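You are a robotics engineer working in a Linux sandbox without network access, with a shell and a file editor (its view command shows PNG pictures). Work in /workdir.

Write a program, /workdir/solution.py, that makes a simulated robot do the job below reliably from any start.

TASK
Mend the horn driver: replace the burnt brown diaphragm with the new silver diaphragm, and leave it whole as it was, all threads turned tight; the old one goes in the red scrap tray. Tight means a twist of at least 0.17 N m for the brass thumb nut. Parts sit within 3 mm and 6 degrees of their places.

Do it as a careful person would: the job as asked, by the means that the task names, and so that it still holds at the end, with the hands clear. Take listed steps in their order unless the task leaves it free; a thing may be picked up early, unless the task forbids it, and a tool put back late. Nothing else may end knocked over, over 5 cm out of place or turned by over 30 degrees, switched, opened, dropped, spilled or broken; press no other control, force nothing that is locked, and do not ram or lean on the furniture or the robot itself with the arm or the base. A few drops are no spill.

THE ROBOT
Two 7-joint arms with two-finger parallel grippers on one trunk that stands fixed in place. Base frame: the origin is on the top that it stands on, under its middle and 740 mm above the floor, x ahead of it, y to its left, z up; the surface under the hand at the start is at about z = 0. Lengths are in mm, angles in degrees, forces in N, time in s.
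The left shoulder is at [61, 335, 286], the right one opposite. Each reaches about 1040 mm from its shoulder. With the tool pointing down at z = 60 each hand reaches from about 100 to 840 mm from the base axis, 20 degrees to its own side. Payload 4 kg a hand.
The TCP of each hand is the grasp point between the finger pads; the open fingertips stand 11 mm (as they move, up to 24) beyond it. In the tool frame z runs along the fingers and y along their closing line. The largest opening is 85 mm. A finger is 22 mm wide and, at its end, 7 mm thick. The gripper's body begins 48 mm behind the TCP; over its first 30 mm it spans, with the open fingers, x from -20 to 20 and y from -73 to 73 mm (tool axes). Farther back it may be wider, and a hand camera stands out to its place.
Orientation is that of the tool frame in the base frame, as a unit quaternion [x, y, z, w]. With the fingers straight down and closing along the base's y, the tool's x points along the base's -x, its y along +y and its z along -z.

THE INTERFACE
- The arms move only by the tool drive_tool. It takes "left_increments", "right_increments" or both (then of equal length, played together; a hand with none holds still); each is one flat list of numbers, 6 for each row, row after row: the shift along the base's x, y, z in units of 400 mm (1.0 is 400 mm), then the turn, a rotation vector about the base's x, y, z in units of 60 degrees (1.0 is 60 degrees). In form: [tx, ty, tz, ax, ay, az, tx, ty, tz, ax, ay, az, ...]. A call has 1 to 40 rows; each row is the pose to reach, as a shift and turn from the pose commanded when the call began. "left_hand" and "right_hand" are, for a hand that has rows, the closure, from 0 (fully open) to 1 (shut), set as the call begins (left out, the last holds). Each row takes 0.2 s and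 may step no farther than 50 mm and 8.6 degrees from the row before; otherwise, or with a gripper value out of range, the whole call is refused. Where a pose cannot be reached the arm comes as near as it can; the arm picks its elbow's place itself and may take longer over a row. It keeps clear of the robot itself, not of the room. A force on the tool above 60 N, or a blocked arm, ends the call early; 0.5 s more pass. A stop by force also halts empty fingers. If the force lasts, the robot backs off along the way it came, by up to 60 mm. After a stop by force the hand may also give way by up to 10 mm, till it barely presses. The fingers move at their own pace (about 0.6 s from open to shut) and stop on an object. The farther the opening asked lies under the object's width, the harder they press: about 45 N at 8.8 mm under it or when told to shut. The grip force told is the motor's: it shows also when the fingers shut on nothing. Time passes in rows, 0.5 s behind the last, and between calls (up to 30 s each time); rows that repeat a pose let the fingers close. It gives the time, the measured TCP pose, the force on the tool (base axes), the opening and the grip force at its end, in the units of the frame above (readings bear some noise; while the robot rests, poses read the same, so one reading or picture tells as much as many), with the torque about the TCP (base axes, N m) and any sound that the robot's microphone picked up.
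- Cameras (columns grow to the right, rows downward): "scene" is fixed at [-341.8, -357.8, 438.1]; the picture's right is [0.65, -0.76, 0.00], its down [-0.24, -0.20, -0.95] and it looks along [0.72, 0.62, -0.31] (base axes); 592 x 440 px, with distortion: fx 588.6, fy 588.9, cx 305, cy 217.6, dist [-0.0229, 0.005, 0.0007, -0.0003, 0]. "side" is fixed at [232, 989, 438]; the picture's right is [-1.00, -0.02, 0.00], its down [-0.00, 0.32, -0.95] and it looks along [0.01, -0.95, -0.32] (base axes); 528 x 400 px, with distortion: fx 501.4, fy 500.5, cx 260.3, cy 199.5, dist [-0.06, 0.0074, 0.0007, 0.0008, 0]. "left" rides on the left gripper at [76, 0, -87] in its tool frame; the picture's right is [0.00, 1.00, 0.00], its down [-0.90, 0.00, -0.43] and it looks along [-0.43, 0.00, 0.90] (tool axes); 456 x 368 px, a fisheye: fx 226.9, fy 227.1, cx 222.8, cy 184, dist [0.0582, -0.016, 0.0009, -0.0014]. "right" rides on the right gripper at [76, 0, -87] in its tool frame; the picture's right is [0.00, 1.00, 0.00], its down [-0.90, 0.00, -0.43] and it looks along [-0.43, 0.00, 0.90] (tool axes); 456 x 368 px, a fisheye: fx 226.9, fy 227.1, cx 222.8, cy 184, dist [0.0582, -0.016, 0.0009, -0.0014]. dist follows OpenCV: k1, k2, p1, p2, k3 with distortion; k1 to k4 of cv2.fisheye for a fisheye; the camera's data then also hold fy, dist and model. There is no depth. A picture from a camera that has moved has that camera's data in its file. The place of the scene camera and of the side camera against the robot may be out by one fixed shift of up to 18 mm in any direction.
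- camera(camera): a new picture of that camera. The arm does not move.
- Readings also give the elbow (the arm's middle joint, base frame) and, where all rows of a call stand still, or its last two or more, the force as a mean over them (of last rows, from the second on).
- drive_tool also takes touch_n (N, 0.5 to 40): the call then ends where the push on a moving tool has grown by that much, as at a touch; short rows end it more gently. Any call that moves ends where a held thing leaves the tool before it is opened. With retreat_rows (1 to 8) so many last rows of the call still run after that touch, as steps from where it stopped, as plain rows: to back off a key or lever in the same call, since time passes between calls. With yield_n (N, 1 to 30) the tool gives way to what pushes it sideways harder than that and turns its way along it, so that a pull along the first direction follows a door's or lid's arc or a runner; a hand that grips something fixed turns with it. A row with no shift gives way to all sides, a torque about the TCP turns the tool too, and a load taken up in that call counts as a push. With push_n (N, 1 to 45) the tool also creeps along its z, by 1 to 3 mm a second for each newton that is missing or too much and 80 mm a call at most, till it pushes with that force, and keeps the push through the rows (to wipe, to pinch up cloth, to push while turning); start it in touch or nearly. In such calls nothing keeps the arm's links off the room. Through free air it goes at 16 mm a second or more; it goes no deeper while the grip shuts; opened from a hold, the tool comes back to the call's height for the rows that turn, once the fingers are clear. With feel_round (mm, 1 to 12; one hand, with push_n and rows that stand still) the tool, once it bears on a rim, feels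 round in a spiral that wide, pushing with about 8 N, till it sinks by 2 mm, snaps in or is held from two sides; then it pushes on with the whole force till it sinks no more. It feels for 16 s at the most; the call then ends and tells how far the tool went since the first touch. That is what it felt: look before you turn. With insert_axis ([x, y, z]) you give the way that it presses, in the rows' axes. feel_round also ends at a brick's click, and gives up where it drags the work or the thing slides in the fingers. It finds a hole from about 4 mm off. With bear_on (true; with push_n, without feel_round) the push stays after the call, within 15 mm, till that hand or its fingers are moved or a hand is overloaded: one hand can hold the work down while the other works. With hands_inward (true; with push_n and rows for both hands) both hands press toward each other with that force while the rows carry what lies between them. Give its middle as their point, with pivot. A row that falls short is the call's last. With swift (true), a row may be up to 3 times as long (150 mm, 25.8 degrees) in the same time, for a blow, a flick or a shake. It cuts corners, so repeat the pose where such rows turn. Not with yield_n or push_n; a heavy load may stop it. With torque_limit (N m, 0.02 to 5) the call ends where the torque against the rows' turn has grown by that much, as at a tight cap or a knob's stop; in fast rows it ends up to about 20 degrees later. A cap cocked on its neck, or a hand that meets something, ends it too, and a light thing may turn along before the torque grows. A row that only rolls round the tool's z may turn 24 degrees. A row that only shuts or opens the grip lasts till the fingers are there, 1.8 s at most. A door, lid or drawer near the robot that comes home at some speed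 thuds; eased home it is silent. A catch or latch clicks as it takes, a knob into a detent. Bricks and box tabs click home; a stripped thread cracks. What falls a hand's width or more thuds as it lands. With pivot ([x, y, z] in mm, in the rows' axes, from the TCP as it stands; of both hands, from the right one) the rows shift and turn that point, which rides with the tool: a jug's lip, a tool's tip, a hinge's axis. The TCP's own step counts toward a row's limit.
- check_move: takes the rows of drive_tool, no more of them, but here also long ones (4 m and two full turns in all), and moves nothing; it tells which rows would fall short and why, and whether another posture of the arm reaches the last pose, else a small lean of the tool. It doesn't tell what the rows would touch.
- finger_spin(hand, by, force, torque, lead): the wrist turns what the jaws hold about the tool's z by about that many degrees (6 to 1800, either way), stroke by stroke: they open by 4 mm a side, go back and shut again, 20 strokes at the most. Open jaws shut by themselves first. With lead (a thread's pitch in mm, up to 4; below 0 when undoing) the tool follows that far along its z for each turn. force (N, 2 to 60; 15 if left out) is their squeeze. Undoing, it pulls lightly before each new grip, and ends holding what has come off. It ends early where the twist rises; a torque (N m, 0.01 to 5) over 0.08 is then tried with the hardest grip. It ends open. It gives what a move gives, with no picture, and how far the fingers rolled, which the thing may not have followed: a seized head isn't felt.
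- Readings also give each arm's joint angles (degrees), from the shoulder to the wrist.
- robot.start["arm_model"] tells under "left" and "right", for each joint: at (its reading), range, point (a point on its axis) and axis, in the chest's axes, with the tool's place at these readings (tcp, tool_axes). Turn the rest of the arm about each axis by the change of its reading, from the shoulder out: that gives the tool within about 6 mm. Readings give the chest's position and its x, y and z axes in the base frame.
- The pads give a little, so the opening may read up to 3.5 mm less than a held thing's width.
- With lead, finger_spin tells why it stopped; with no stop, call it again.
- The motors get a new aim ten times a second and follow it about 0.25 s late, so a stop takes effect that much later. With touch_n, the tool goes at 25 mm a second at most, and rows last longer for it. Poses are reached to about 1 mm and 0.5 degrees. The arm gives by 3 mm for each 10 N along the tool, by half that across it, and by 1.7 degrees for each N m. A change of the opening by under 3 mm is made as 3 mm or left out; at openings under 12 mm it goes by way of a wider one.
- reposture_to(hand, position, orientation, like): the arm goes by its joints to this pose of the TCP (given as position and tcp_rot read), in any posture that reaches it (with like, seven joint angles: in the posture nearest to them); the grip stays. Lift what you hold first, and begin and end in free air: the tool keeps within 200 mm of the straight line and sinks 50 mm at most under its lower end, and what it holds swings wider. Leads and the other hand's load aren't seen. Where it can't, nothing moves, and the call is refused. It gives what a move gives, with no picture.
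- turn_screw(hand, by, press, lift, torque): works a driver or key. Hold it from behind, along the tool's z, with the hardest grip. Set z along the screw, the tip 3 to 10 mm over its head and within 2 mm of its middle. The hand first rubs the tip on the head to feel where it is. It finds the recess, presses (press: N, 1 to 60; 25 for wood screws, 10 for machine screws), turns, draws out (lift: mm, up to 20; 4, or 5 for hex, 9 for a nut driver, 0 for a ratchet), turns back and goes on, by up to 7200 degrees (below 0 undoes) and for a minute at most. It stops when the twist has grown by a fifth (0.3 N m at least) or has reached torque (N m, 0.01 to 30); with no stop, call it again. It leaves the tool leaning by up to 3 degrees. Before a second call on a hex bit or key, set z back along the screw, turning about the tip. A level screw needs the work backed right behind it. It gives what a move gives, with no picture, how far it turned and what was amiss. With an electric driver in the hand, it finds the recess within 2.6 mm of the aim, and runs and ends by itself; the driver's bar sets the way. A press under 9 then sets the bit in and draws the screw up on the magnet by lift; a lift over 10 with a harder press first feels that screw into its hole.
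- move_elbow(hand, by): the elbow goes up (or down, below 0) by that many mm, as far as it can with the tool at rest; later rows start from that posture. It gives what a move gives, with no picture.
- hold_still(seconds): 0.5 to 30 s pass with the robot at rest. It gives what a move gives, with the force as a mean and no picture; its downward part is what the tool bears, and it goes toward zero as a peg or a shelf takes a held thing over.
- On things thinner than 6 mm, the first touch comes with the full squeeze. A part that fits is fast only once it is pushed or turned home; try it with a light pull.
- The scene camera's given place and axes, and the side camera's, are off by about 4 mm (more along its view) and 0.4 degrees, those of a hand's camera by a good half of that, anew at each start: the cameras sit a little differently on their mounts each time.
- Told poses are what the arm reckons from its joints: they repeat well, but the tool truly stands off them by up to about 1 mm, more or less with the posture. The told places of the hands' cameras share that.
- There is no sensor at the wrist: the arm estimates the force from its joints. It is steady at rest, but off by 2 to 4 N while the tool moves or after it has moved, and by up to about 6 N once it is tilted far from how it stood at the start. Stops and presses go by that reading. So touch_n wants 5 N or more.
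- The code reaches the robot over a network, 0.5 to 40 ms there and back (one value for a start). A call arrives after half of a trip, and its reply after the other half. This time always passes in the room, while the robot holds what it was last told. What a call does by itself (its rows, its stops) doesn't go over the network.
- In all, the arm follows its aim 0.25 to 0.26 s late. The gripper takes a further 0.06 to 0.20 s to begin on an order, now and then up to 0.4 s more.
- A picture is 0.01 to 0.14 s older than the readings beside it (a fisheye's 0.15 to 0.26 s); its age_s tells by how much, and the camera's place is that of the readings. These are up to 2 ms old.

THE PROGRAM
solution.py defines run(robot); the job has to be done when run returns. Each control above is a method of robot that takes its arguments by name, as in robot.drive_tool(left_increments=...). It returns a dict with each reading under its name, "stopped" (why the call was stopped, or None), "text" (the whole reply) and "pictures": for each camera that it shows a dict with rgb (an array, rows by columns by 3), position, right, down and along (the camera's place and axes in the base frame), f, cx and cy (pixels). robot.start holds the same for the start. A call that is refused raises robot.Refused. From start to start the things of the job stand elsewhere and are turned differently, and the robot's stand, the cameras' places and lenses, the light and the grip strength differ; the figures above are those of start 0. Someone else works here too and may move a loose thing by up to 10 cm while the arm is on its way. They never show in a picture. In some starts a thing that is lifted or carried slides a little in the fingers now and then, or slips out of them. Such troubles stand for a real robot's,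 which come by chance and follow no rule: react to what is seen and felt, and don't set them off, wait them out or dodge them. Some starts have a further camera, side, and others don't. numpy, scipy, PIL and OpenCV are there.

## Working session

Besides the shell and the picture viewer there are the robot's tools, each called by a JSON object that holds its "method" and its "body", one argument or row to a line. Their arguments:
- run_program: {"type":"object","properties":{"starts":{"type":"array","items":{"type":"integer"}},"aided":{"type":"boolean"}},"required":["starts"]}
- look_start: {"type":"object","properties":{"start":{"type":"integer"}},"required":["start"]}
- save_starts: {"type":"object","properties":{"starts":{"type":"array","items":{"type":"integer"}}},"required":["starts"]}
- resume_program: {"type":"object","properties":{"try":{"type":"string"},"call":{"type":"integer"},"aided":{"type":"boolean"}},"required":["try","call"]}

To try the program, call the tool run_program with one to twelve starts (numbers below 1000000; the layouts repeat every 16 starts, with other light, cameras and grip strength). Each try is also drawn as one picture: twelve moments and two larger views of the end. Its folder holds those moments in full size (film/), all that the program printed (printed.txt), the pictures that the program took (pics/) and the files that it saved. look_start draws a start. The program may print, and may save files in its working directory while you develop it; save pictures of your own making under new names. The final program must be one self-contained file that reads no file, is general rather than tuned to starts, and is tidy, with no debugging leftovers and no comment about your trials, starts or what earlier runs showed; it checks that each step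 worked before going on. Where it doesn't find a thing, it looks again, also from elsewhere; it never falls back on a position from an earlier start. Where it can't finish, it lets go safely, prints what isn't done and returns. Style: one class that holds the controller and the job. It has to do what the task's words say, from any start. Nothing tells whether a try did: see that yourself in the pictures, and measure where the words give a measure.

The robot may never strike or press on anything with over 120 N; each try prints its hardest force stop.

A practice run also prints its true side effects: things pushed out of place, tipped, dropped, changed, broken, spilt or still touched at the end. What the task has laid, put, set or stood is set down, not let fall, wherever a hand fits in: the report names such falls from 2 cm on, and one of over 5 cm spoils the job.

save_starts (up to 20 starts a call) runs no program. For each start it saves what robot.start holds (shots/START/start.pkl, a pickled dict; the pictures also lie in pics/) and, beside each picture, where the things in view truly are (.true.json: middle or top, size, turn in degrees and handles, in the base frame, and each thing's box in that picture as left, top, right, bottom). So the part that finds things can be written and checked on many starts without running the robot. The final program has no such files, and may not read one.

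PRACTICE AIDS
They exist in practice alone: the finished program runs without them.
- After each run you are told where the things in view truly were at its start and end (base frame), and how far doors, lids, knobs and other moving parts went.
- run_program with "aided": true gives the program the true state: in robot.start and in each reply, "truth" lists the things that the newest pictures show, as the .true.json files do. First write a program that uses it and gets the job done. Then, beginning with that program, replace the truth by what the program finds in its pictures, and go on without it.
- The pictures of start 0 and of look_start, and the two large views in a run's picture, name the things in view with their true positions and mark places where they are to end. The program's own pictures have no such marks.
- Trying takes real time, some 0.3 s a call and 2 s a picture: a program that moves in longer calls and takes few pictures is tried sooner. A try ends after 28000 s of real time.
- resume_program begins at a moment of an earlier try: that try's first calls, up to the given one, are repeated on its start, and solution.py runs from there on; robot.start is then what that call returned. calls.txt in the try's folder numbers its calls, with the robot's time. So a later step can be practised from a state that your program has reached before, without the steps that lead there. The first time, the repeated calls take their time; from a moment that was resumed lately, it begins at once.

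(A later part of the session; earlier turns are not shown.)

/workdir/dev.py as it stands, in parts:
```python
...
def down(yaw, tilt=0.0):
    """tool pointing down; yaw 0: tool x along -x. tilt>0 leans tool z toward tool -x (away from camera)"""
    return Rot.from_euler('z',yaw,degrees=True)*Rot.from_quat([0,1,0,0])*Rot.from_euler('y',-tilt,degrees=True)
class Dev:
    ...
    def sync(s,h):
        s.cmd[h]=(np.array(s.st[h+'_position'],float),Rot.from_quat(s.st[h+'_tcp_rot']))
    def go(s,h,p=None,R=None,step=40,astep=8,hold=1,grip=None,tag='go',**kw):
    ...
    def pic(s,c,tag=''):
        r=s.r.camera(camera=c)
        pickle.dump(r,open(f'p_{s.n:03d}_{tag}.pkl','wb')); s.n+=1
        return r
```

View /tmp/m.png

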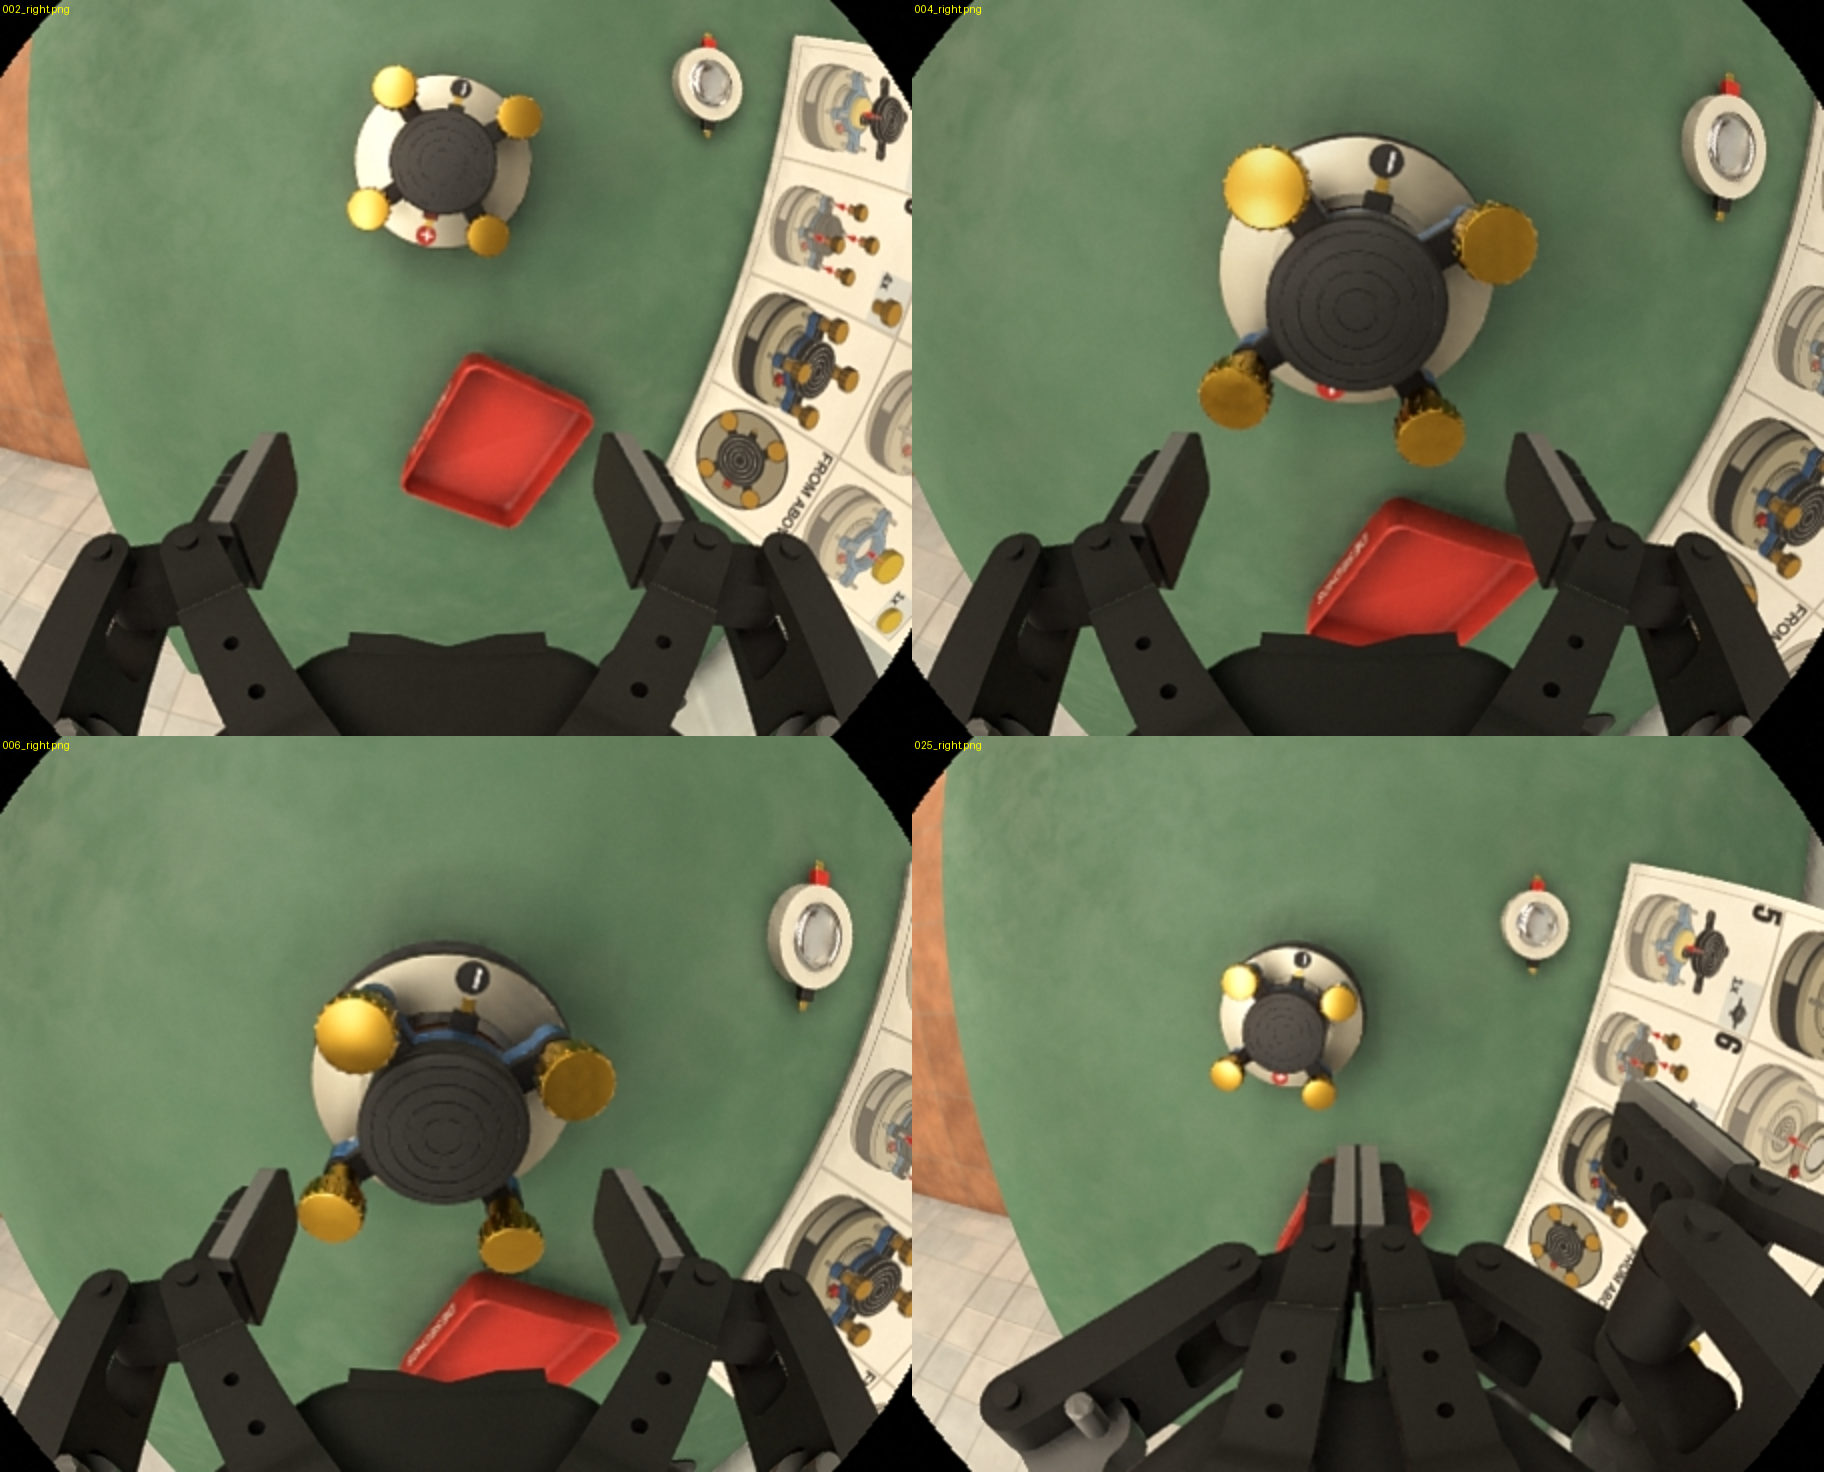

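```bash
cd /workdir; cat > solution.py <<'EOF'
import sys,os,time
sys.path.insert(0,'/workdir')
from dev import *
def run(robot):
    d=Dev(robot)
    d.go('left',[449,99,420]); d.go('left',[300,450,420])
    h='right'
    # fingertip heights
    d.go(h,[400,-250,60],down(0),grip=1.0)
    r=d.go(h,[400,-250,15],step=3,touch_n=6,tag='touch closed'); print(r['text'])
    d.go(h,[400,-250,50],grip=0.35,hold=3)
    r=d.go(h,[400,-250,10],step=3,touch_n=6,tag='touch 55')
    d.go(h,[400,-250,50],grip=0.0,hold=3)
    r=d.go(h,[400,-250,0],step=3,touch_n=6,tag='touch open')
    d.go(h,[400,-250,160],grip=0.6)
    c=np.array([495,-58.]); a=np.radians(-13+45); n=c+46*np.array([np.cos(a),np.sin(a)])
    d.go(h,[*n,160],down(32))
    d.go(h,[*n,110],step=10)
    d.pic(h,'nut')
    for k in range(4):
        t=time.time()
        r=robot.finger_spin(hand=h,by=-720,force=15,lead=-1.0,torque=0.6)
        print(time.time()-t); print(r['text']); d.st=r; d.sync(h)
        print([ (t['name'],t['centre'],t['yaw']) for t in r['truth'] if 'nut' in t['name']])
        d.pic(h,'nut')
        if r[h+'_grasp_force']>3: break
EOF
```

```text
(no output)
```

{"method": "run_program", "body": {
  "starts": [2],
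  "aided": true
}}

```text
start 2: the program ran to its end; ended at 247 s after 20 calls; force stops 0; side effects: hd nut0 is still touched; picture: runs/003_start2/film.png
truly, at the start (base frame, mm): horn driver magnet middle [495.0, -58.0, 41.0], turned -13.0 degrees; new silver diaphragm middle [419.0, 139.0, 8.0], turned -178.0 degrees; blue clamp ring middle [495.0, -58.0, 61.0], turned -13.0 degrees; black back cover middle [495.0, -58.0, 74.0], turned -13.0 degrees; brass thumb nut middle [534.0, -34.0, 83.0], turned -13.0 degrees; brass thumb nut middle [470.0, -19.0, 83.0], turned -13.0 degrees; brass thumb nut middle [456.0, -83.0, 83.0], turned -13.0 degrees; brass thumb nut middle [519.0, -97.0, 83.0], turned -13.0 degrees; burnt brown diaphragm middle [495.0, -58.0, 51.0], turned -13.0 degrees; red scrap tray top [725.0, -15.0, 4.0], turned -26.0 degrees; leaflet middle [578.0, 288.0, 133.0], turned -9.0 degrees; red scrap tray middle [725.0, -15.0, 15.0], turned -26.0 degrees
truly, at the end (base frame, mm): horn driver magnet middle [495.0, -58.0, 41.0], turned -13.0 degrees; new silver diaphragm middle [419.0, 139.0, 8.0], turned -178.0 degrees; blue clamp ring middle [495.0, -58.0, 61.0], turned -13.0 degrees; black back cover middle [495.0, -58.0, 74.0], turned -13.0 degrees; brass thumb nut middle [534.0, -34.0, 93.0], turned 175.0 degrees; brass thumb nut middle [471.0, -19.0, 83.0], turned -13.0 degrees; brass thumb nut middle [456.0, -83.0, 83.0], turned -13.0 degrees; brass thumb nut middle [519.0, -97.0, 83.0], turned -13.0 degrees; burnt brown diaphragm middle [495.0, -58.0, 51.0], turned -13.0 degrees; red scrap tray top [725.0, -15.0, 4.0], turned -26.0 degrees; red scrap tray middle [725.0, -15.0, 15.0], turned -26.0 degrees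; leaflet middle [578.0, 288.0, 133.0], turned -9.0 degrees
s: [8.6, 53.0, -47.9, 77.1, 40.7, 67.3, 151.5]
right_elbow: [391.1, -288.2, 542.9]
chest position: [0.1, 0.0, 286.1]
chest axes: [[1.0, 0.0, 0.0], [0.0, 1.0, 0.0], [0.0, 0.0, 1.0]]
stops so far: 1
fingers rolled: -720.0
strokes: 5
[('brass thumb nut', [534.0, -34.0, 87.0], -14.0), ('brass thumb nut', [471.0, -19.0, 83.0], -13.0), ('brass thumb nut', [456.0, -83.0, 83.0], -13.0), ('brass thumb nut', [519.0, -97.0, 83.0], -13.0)]
102.09007143974304
time_s: 228.6
left_position: [385.8, 240.9, 420.8]
left_tcp_rot: [0.006, 1.0, 0.0, 0.007]
left_wrist_force: [0.1, -0.2, -0.9]
left_mean force: [0.16, -0.09, -0.88]
left_torque: [0.06, 0.03, 0.01]
left_grip_width: 85.3
left_grasp_force: 0.0
left_joint angles: [-48.2, 19.2, -88.8, 81.3, 19.9, 97.2, 143.0]
left_elbow: [139.9, 437.1, 685.1]
right_position: [533.4, -34.0, 118.1]
right_tcp_rot: [-0.278, 0.961, 0.005, 0.003]
right_wrist_force: [0.5, -0.3, -0.6]
right_mean force: [0.52, -0.34, -0.61]
right_torque: [0.11, 0.06, -0.04]
right_grip_width: 32.3
right_grasp_force: 0.1
right_joint angles: [7.7, 52.8, -48.5, 77.2, 40.1, 66.9, 152.4]
right_elbow: [389.9, -293.2, 544.1]
chest position: [0.1, 0.0, 286.1]
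chest axes: [[1.0, 0.0, 0.0], [0.0, 1.0, 0.0], [0.0, 0.0, 1.0]]
stops so far: 1
fingers rolled: -720.0
strokes: 5
[('brass thumb nut', [534.0, -34.0, 88.0], -14.0), ('brass thumb nut', [471.0, -19.0, 83.0], -13.0), ('brass thumb nut', [456.0, -83.0, 83.0], -13.0), ('brass thumb nut', [519.0, -97.0, 83.0], -13.0)]
28.022480249404907
time_s: 247.2
left_position: [385.8, 240.9, 420.8]
left_tcp_rot: [0.006, 1.0, 0.0, 0.007]
left_wrist_force: [0.2, -0.1, -0.9]
left_torque: [0.05, 0.04, 0.01]
left_grip_width: 85.3
left_grasp_force: 0.1
left_joint angles: [-48.2, 19.2, -88.8, 81.3, 19.9, 97.2, 143.0]
left_elbow: [139.9, 437.1, 685.1]
right_position: [533.2, -34.5, 122.9]
right_tcp_rot: [-0.36, 0.933, 0.007, 0.003]
right_wrist_force: [0.5, -0.3, -1.9]
right_torque: [0.05, 0.11, 0.04]
right_grip_width: 21.6
right_grasp_force: 53.3
right_joint angles: [6.6, 53.4, -51.1, 77.0, 41.5, 68.3, 161.6]
right_elbow: [393.0, -299.1, 541.1]
chest position: [0.1, 0.0, 286.1]
chest axes: [[1.0, 0.0, 0.0], [0.0, 1.0, 0.0], [0.0, 0.0, 1.0]]
stops so far: 1
fingers rolled: -190.0
strokes: 2
stopped: it has come off its thread and is still held
[('brass thumb nut', [534.0, -34.0, 93.0], 175.0), ('brass thumb nut', [471.0, -19.0, 83.0], -13.0), ('brass thumb nut', [456.0, -83.0, 83.0], -13.0), ('brass thumb nut', [519.0, -97.0, 83.0], -13.0)]
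```

```bash
cd /workdir; grep -v '^left_\|^chest' runs/003_start2/printed.txt | cut -c1-260 | head -75; cat runs/003_start2/calls.txt | tr '\n' ';'
```

```text
go t 1.4 p [448.3, 99.0, 419.9] q [0.0, 1.0, 0.0, 0.0] F [0.1, -1.2, 0.0] T [0.05, 0.13, 0.13] w 85.3 0.0 J [11.2, 22.6, -33.5, 60.9, 12.5, 99.6, 139.5] stop None []
go t 5.3 p [385.8, 240.8, 420.8] q [0.006, 1.0, 0.0, 0.007] F [-0.1, -0.1, -0.8] T [0.04, 0.0, 0.01] w 85.3 0.1 J [-48.3, 19.2, -88.8, 81.3, 19.8, 97.2, 143.1] stop stopped in row 6 (left hand): the arm was blocked; the commanded pose is now the measured one [
go t 7.4 p [399.8, -249.3, 60.2] q [0.0, 1.0, 0.003, -0.002] F [-0.1, 0.2, 0.7] T [0.13, 0.06, 0.13] w 0.0 38.5 J [-19.5, 39.4, -46.1, 122.4, 47.2, 38.1, 120.3] stop None []
touch closed t 10.8 p [399.3, -249.7, 24.0] q [0.0, 1.0, 0.003, -0.002] F [-0.4, -0.5, 2.2] T [0.13, -0.01, 0.04] w 0.0 38.6 J [-15.2, 43.1, -39.8, 123.9, 53.9, 32.4, 114.6] stop stopped in row 14 (right hand): the force on the tool changed by as much as was a
time_s: 10.8
right_position: [399.3, -249.7, 24.0]
right_tcp_rot: [0.0, 1.0, 0.003, -0.002]
right_wrist_force: [-0.4, -0.5, 2.2]
right_torque: [0.13, -0.01, 0.04]
right_grip_width: 0.0
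right_grasp_force: 38.6
right_joint angles: [-15.2, 43.1, -39.8, 123.9, 53.9, 32.4, 114.6]
right_elbow: [333.0, -411.0, 596.0]
right joints allow a turn about the tool's z of: [360.0, -80.0]
stops so far: 1
stopped in row 14 (right hand): the force on the tool changed by as much as was asked; the commanded pose now lies on the row's line, as far along as the tool got
go t 12.1 p [400.6, -249.7, 50.3] q [-0.001, 1.0, 0.002, 0.001] F [0.5, 1.0, -0.5] T [-0.02, 0.0, -0.05] w 55.2 0.1 J [-18.3, 40.3, -44.3, 123.0, 49.3, 36.4, 118.6] stop None []
touch 55 t 15.1 p [400.5, -249.5, 20.2] q [-0.002, 1.0, 0.002, 0.0] F [0.1, 0.6, 2.9] T [-0.09, 0.04, 0.02] w 55.2 0.0 J [-14.5, 43.5, -39.0, 124.0, 55.0, 31.7, 113.8] stop stopped in row 12 (right hand): the force on the tool changed by as much as was asked; 
go t 16.4 p [399.8, -250.3, 50.0] q [-0.001, 1.0, 0.002, 0.0] F [-0.3, 0.4, 1.1] T [-0.02, 0.0, -0.04] w 85.3 0.1 J [-18.3, 40.3, -44.3, 123.1, 49.5, 36.3, 118.5] stop None []
touch open t 20.0 p [400.5, -249.8, 11.1] q [-0.002, 1.0, 0.001, 0.0] F [-0.7, 0.0, 3.3] T [0.05, 0.0, 0.03] w 85.3 0.5 J [-13.4, 44.5, -37.3, 124.2, 56.8, 30.4, 112.2] stop stopped in row 15 (right hand): the force on the tool changed by as much as was asked;
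go t 21.5 p [399.4, -250.2, 160.3] q [-0.001, 1.0, -0.001, 0.0] F [0.3, 0.8, -0.4] T [0.04, 0.16, -0.02] w 34.0 0.0 J [-30.4, 29.5, -60.4, 115.8, 32.3, 53.3, 133.0] stop None []
go t 23.6 p [533.0, -33.9, 159.5] q [-0.273, 0.962, 0.0, -0.003] F [-0.8, -0.3, 0.5] T [0.05, -0.13, -0.02] w 34.0 0.1 J [6.0, 53.0, -56.2, 73.1, 43.0, 75.8, 150.6] stop None []
go t 25.3 p [533.9, -34.3, 109.9] q [-0.274, 0.962, -0.002, 0.001] F [-0.5, 0.3, 1.0] T [0.07, 0.03, 0.07] w 34.0 0.1 J [6.3, 56.0, -53.9, 76.9, 45.8, 69.7, 148.4] stop None []
112.04493141174316
time_s: 92.5
right_position: [533.4, -33.7, 112.0]
right_tcp_rot: [-0.276, 0.961, -0.007, 0.0]
right_wrist_force: [0.7, 0.0, 0.1]
right_mean force: [0.69, 0.14, 0.11]
right_torque: [-0.03, 0.04, -0.04]
right_grip_width: 32.3
right_grasp_force: 0.1
right_joint angles: [8.5, 54.0, -49.0, 76.6, 42.0, 68.3, 150.8]
right_elbow: [395.0, -287.1, 537.1]
stops so far: 1
fingers rolled: -720.0
strokes: 5
[('brass thumb nut', [534.0, -34.0, 85.0], -14.0), ('brass thumb nut', [471.0, -19.0, 83.0], -13.0), ('brass thumb nut', [456.0, -83.0, 83.0], -13.0), ('brass thumb nut', [519.0, -97.0, 83.0], -13.0)]
111.7788987159729
time_s: 160.0
right_position: [533.2, -33.8, 115.2]
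right_tcp_rot: [-0.276, 0.961, -0.004, 0.004]
right_wrist_force: [0.4, -0.6, 0.4]
right_mean force: [0.42, -0.61, 0.44]
right_torque: [0.17, 0.0, 0.03]
right_grip_width: 32.3
right_grasp_force: 0.0
right_joint angles: [8.6, 53.0, -47.9, 77.1, 40.7, 67.3, 151.5]
right_elbow: [391.1, -288.2, 542.9]
stops so far: 1
fingers rolled: -720.0
strokes: 5
[('brass thumb nut', [534.0, -34.0, 87.0], -14.0), ('brass thumb nut', [471.0, -19.0, 83.0], -13.0), ('brass thumb nut', [456.0, -83.0, 83.0], -13.0), ('brass thumb nut', [519.0, -97.0, 83.0], -13.0)]
102.09007143974304
time_s: 228.6
right_position: [533.4, -34.0, 118.1]
right_tcp_rot: [-0.278, 0.961, 0.005, 0.003]
right_wrist_force: [0.5, -0.3, -0.6]
right_mean force: [0.52, -0.34, -0.61]
right_torque: [0.11, 0.06, -0.04]
right_grip_width: 32.3
right_grasp_force: 0.1
right_joint angles: [7.7, 52.8, -48.5, 77.2, 40.1, 66.9, 152.4]
right_elbow: [389.9, -293.2, 544.1]
stops so far: 1
fingers rolled: -720.0
strokes: 5
[('brass thumb nut', [534.0, -34.0, 88.0], -14.0), ('brass thumb nut', [471.0, -19.0, 83.0], -13.0), ('brass thumb nut', [456.0, -83.0, 83.0], -13.0), ('brass thumb nut', [519.0, -97.0, 83.0], -13.0)]
28.022480249404907
time_s: 247.2
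right_position: [533.2, -34.5, 122.9]
right_tcp_rot: [-0.36, 0.933, 0.007, 0.003]
right_wrist_force: [0.5, -0.3, -1.9]
right_torque: [0.05, 0.11, 0.04]
right_grip_width: 21.6
1 1.4 s drive_tool;2 5.3 s drive_tool;3 7.4 s drive_tool;4 10.8 s drive_tool;5 12.1 s drive_tool;6 15.1 s drive_tool;7 16.4 s drive_tool;8 20.0 s drive_tool;9 21.5 s drive_tool;10 23.6 s drive_tool;11 25.3 s drive_tool;12 25.4 s camera;13 92.5 s finger_spin;14 92.6 s camera;15 160.0 s finger_spin;16 160.1 s camera;17 228.6 s finger_spin;18 228.7 s camera;19 247.2 s finger_spin;20 247.3 s camera;
```

View /workdir/runs/003_start2/film.png

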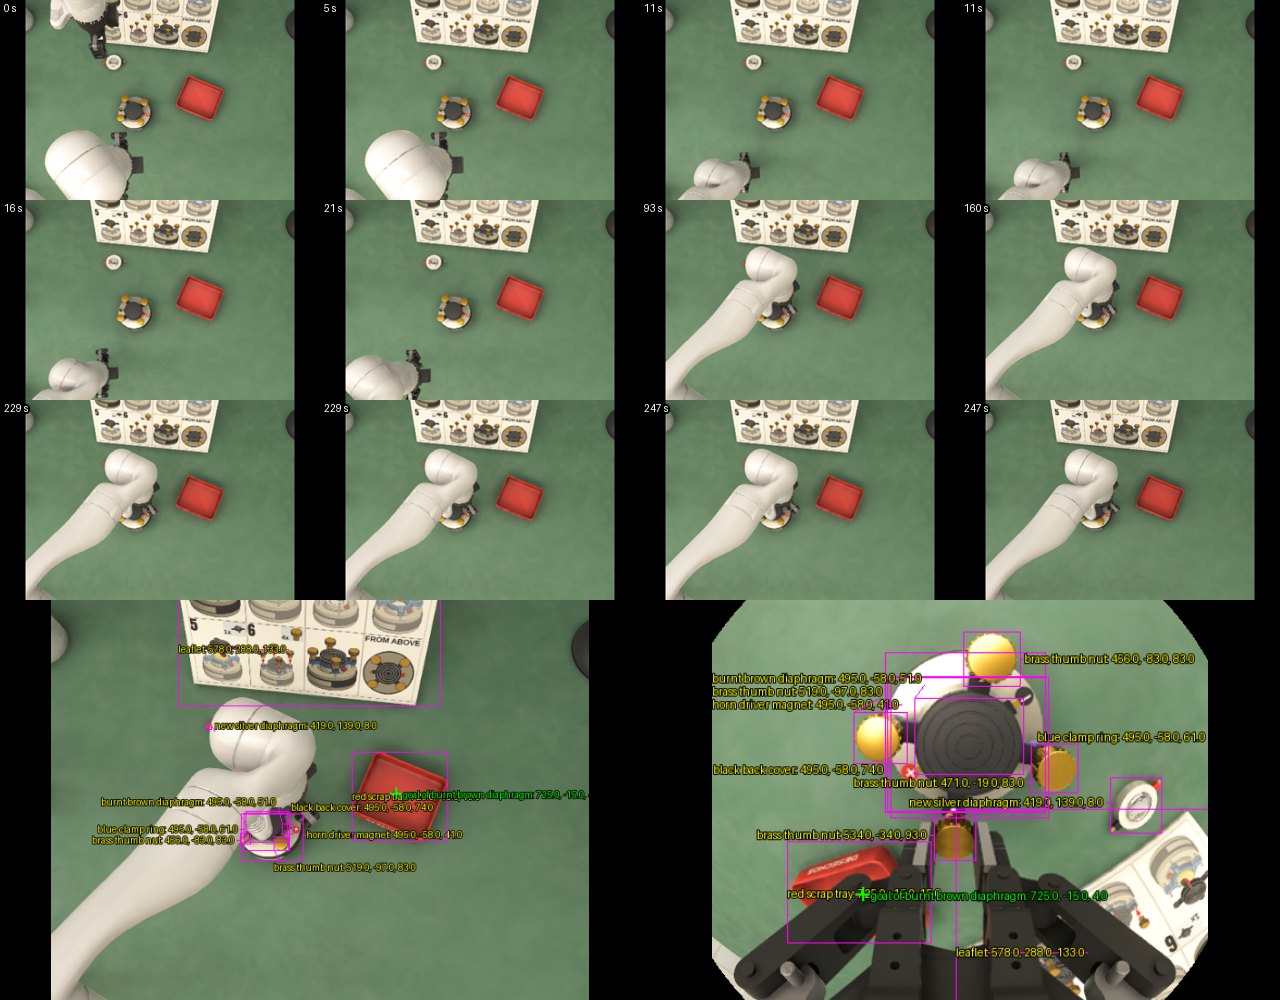

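```bash
cd /workdir; cat > cam.py <<'EOF'
import numpy as np, cv2, json, pickle
from PIL import Image
def load(png):
    d=json.load(open(png[:-4]+'.json'))
    d={k:(np.array(v,float) if isinstance(v,list) else v) for k,v in d.items()}
    d['rgb']=np.array(Image.open(png).convert('RGB')); return d
def project(c,P):
    P=np.asarray(P,float); A=np.stack([c['right'],c['down'],c['along']])
    q=(P-c['position'])@A.T; x,y,z=q[...,0],q[...,1],q[...,2]; k=c['dist']
    if c['model']=='fisheye':
        r=np.hypot(x,y)+1e-9; t=np.arctan2(r,z); t2=t*t
        s=t*(1+t2*(k[0]+t2*(k[1]+t2*(k[2]+t2*k[3]))))/r; u,v=x*s,y*s; ok=t<1.15
    else:
        ok=z>1; z=np.maximum(z,1); x=x/z;y=y/z;r2=x*x+y*y; ok&=r2<1.2; s=1+r2*(k[0]+r2*(k[1]+r2*k[4]))
        u=x*s+2*k[2]*x*y+k[3]*(r2+2*x*x); v=y*s+k[2]*(r2+2*y*y)+2*k[3]*x*y
    return np.where(ok[...,None],np.stack([c['cx']+c['f']*u,c['cy']+c['fy']*v],-1),-99.)
def ortho(c,x0,x1,y0,y1,z,res):
    """image with columns = +x, rows = -y (seen from above)"""
    X,Y=np.meshgrid(np.arange(x0,x1,res),np.arange(y1,y0,-res))
    uv=project(c,np.stack([X,Y,np.full_like(X,z,dtype=float)],-1)).astype(np.float32)
    return cv2.remap(c['rgb'],uv[...,0],uv[...,1],cv2.INTER_CUBIC)
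EOF
python3 - <<'EOF'
from cam import *
ims=[]
for i in range(16):
    S=[ortho(load(f'shots/{i}/pics/000_{c}.png'),-300,1300,-800,900,0,3.5) for c in('scene','side','left','right')]
    S=np.stack(S).astype(int); g=(S[...,1]-np.maximum(S[...,0],S[...,2]))/(S[...,1]+10)
    g[S.sum(-1)==0]=-9
    im=np.take_along_axis(S,g.argmax(0)[None,...,None],0)[0].astype(np.uint8).copy()
    for x in range(0,1300,250): cv2.line(im,(int((x+300)/3.5),0),(int((x+300)/3.5),999),(255,255,0),1)
    for y in range(-750,900,250): cv2.line(im,(0,int((900-y)/3.5)),(999,int((900-y)/3.5)),(255,255,0) if y else (255,0,0),1)
    for y in(330,-330): cv2.circle(im,(int(360/3.5),int((900-y)/3.5)),14,(0,0,255),2)
    cv2.putText(im,str(i),(5,25),0,1,(255,0,255),2)
    ims.append(im)
Image.fromarray(np.vstack([np.hstack(ims[k:k+4]) for k in range(0,16,4)])).save('/tmp/m.png')
EOF
```

```text
(no output)
```

View /tmp/m.png

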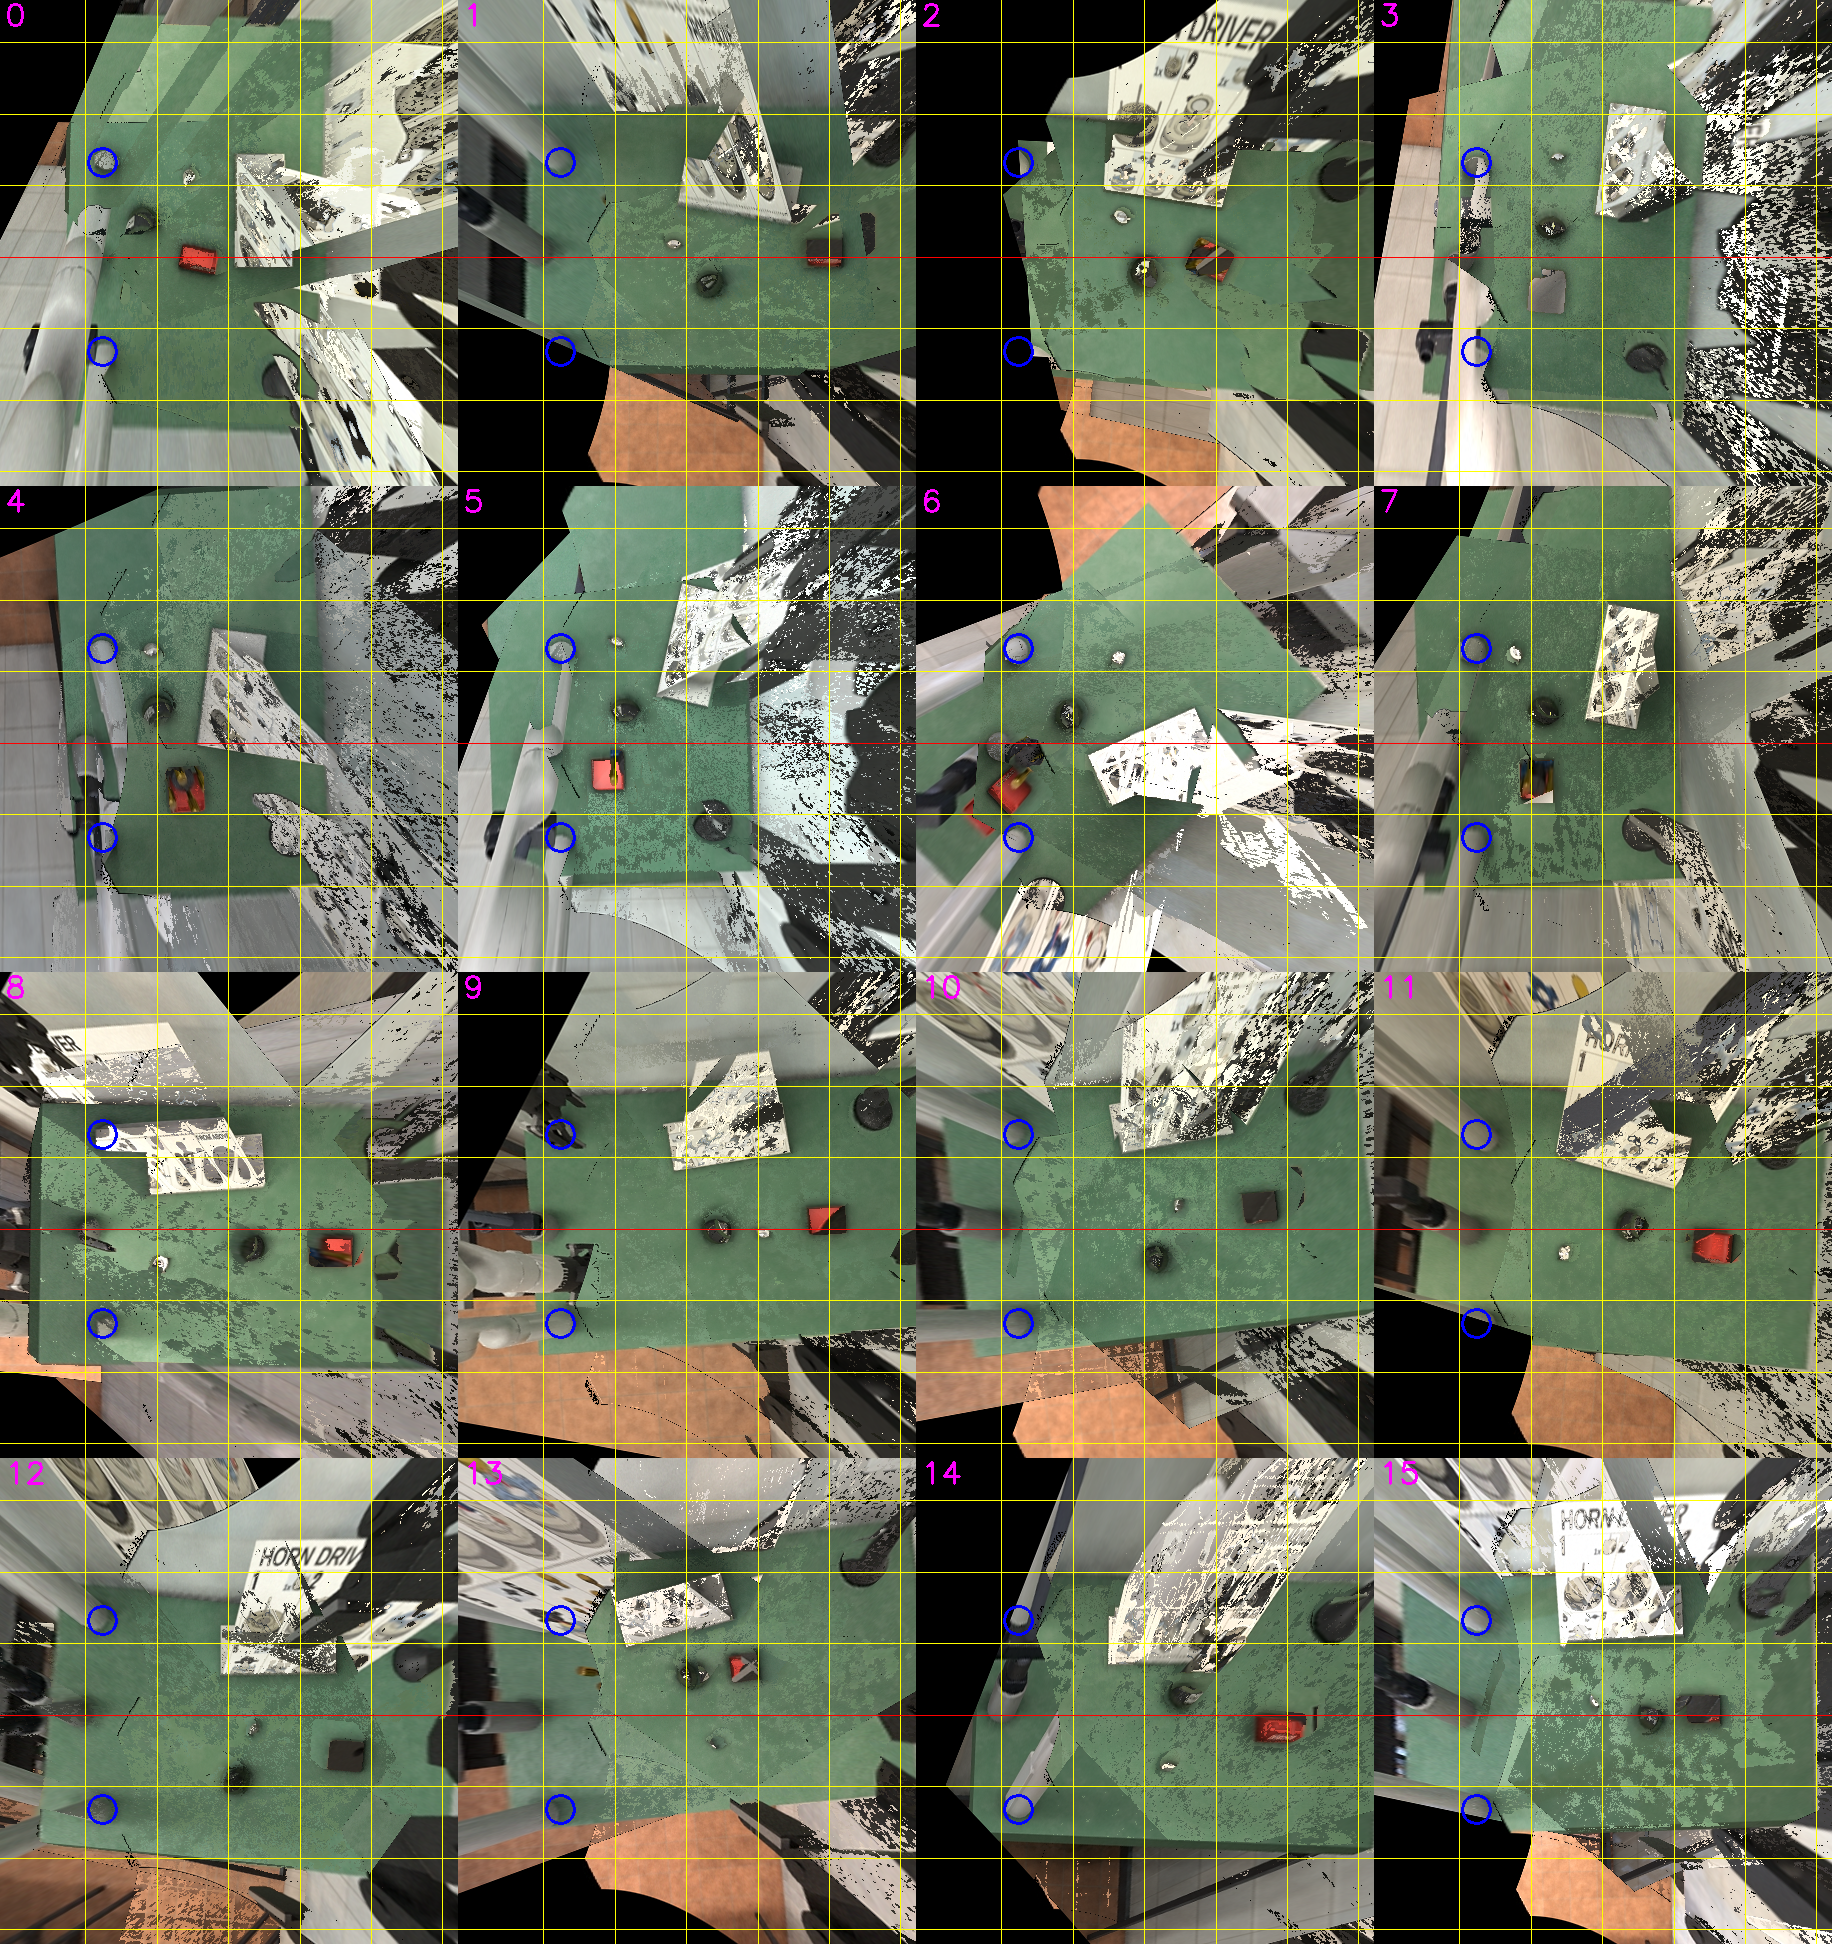

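{"method": "save_starts", "body": {
  "starts": [16,17,18,19,20,21,22,23,24,25,26,27,28,29,30,31]
}}

```text
shots/16: start.pkl, pics/000_scene.true.json, pics/000_right.true.json, pics/000_left.true.json, pics/000_side.true.json
shots/17: start.pkl, pics/000_scene.true.json, pics/000_right.true.json, pics/000_left.true.json, pics/000_side.true.json
shots/18: start.pkl, pics/000_scene.true.json, pics/000_right.true.json, pics/000_left.true.json, pics/000_side.true.json
shots/19: start.pkl, pics/000_scene.true.json, pics/000_right.true.json, pics/000_left.true.json, pics/000_side.true.json
shots/20: start.pkl, pics/000_scene.true.json, pics/000_right.true.json, pics/000_left.true.json, pics/000_side.true.json
shots/21: start.pkl, pics/000_scene.true.json, pics/000_right.true.json, pics/000_left.true.json, pics/000_side.true.json
shots/22: start.pkl, pics/000_scene.true.json, pics/000_right.true.json, pics/000_left.true.json, pics/000_side.true.json
shots/23: start.pkl, pics/000_scene.true.json, pics/000_right.true.json, pics/000_left.true.json, pics/000_side.true.json
shots/24: start.pkl, pics/000_scene.true.json, pics/000_right.true.json, pics/000_left.true.json, pics/000_side.true.json
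shots/25: start.pkl, pics/000_scene.true.json, pics/000_right.true.json, pics/000_left.true.json, pics/000_side.true.json
shots/26: start.pkl, pics/000_scene.true.json, pics/000_right.true.json, pics/000_left.true.json, pics/000_side.true.json
shots/27: start.pkl, pics/000_scene.true.json, pics/000_right.true.json, pics/000_left.true.json, pics/000_side.true.json
shots/28: start.pkl, pics/000_scene.true.json, pics/000_right.true.json, pics/000_left.true.json, pics/000_side.true.json
shots/29: start.pkl, pics/000_scene.true.json, pics/000_right.true.json, pics/000_left.true.json, pics/000_side.true.json
shots/30: start.pkl, pics/000_scene.true.json, pics/000_right.true.json, pics/000_left.true.json, pics/000_side.true.json
shots/31: start.pkl, pics/000_scene.true.json, pics/000_right.true.json, pics/000_left.true.json, pics/000_side.true.json
```

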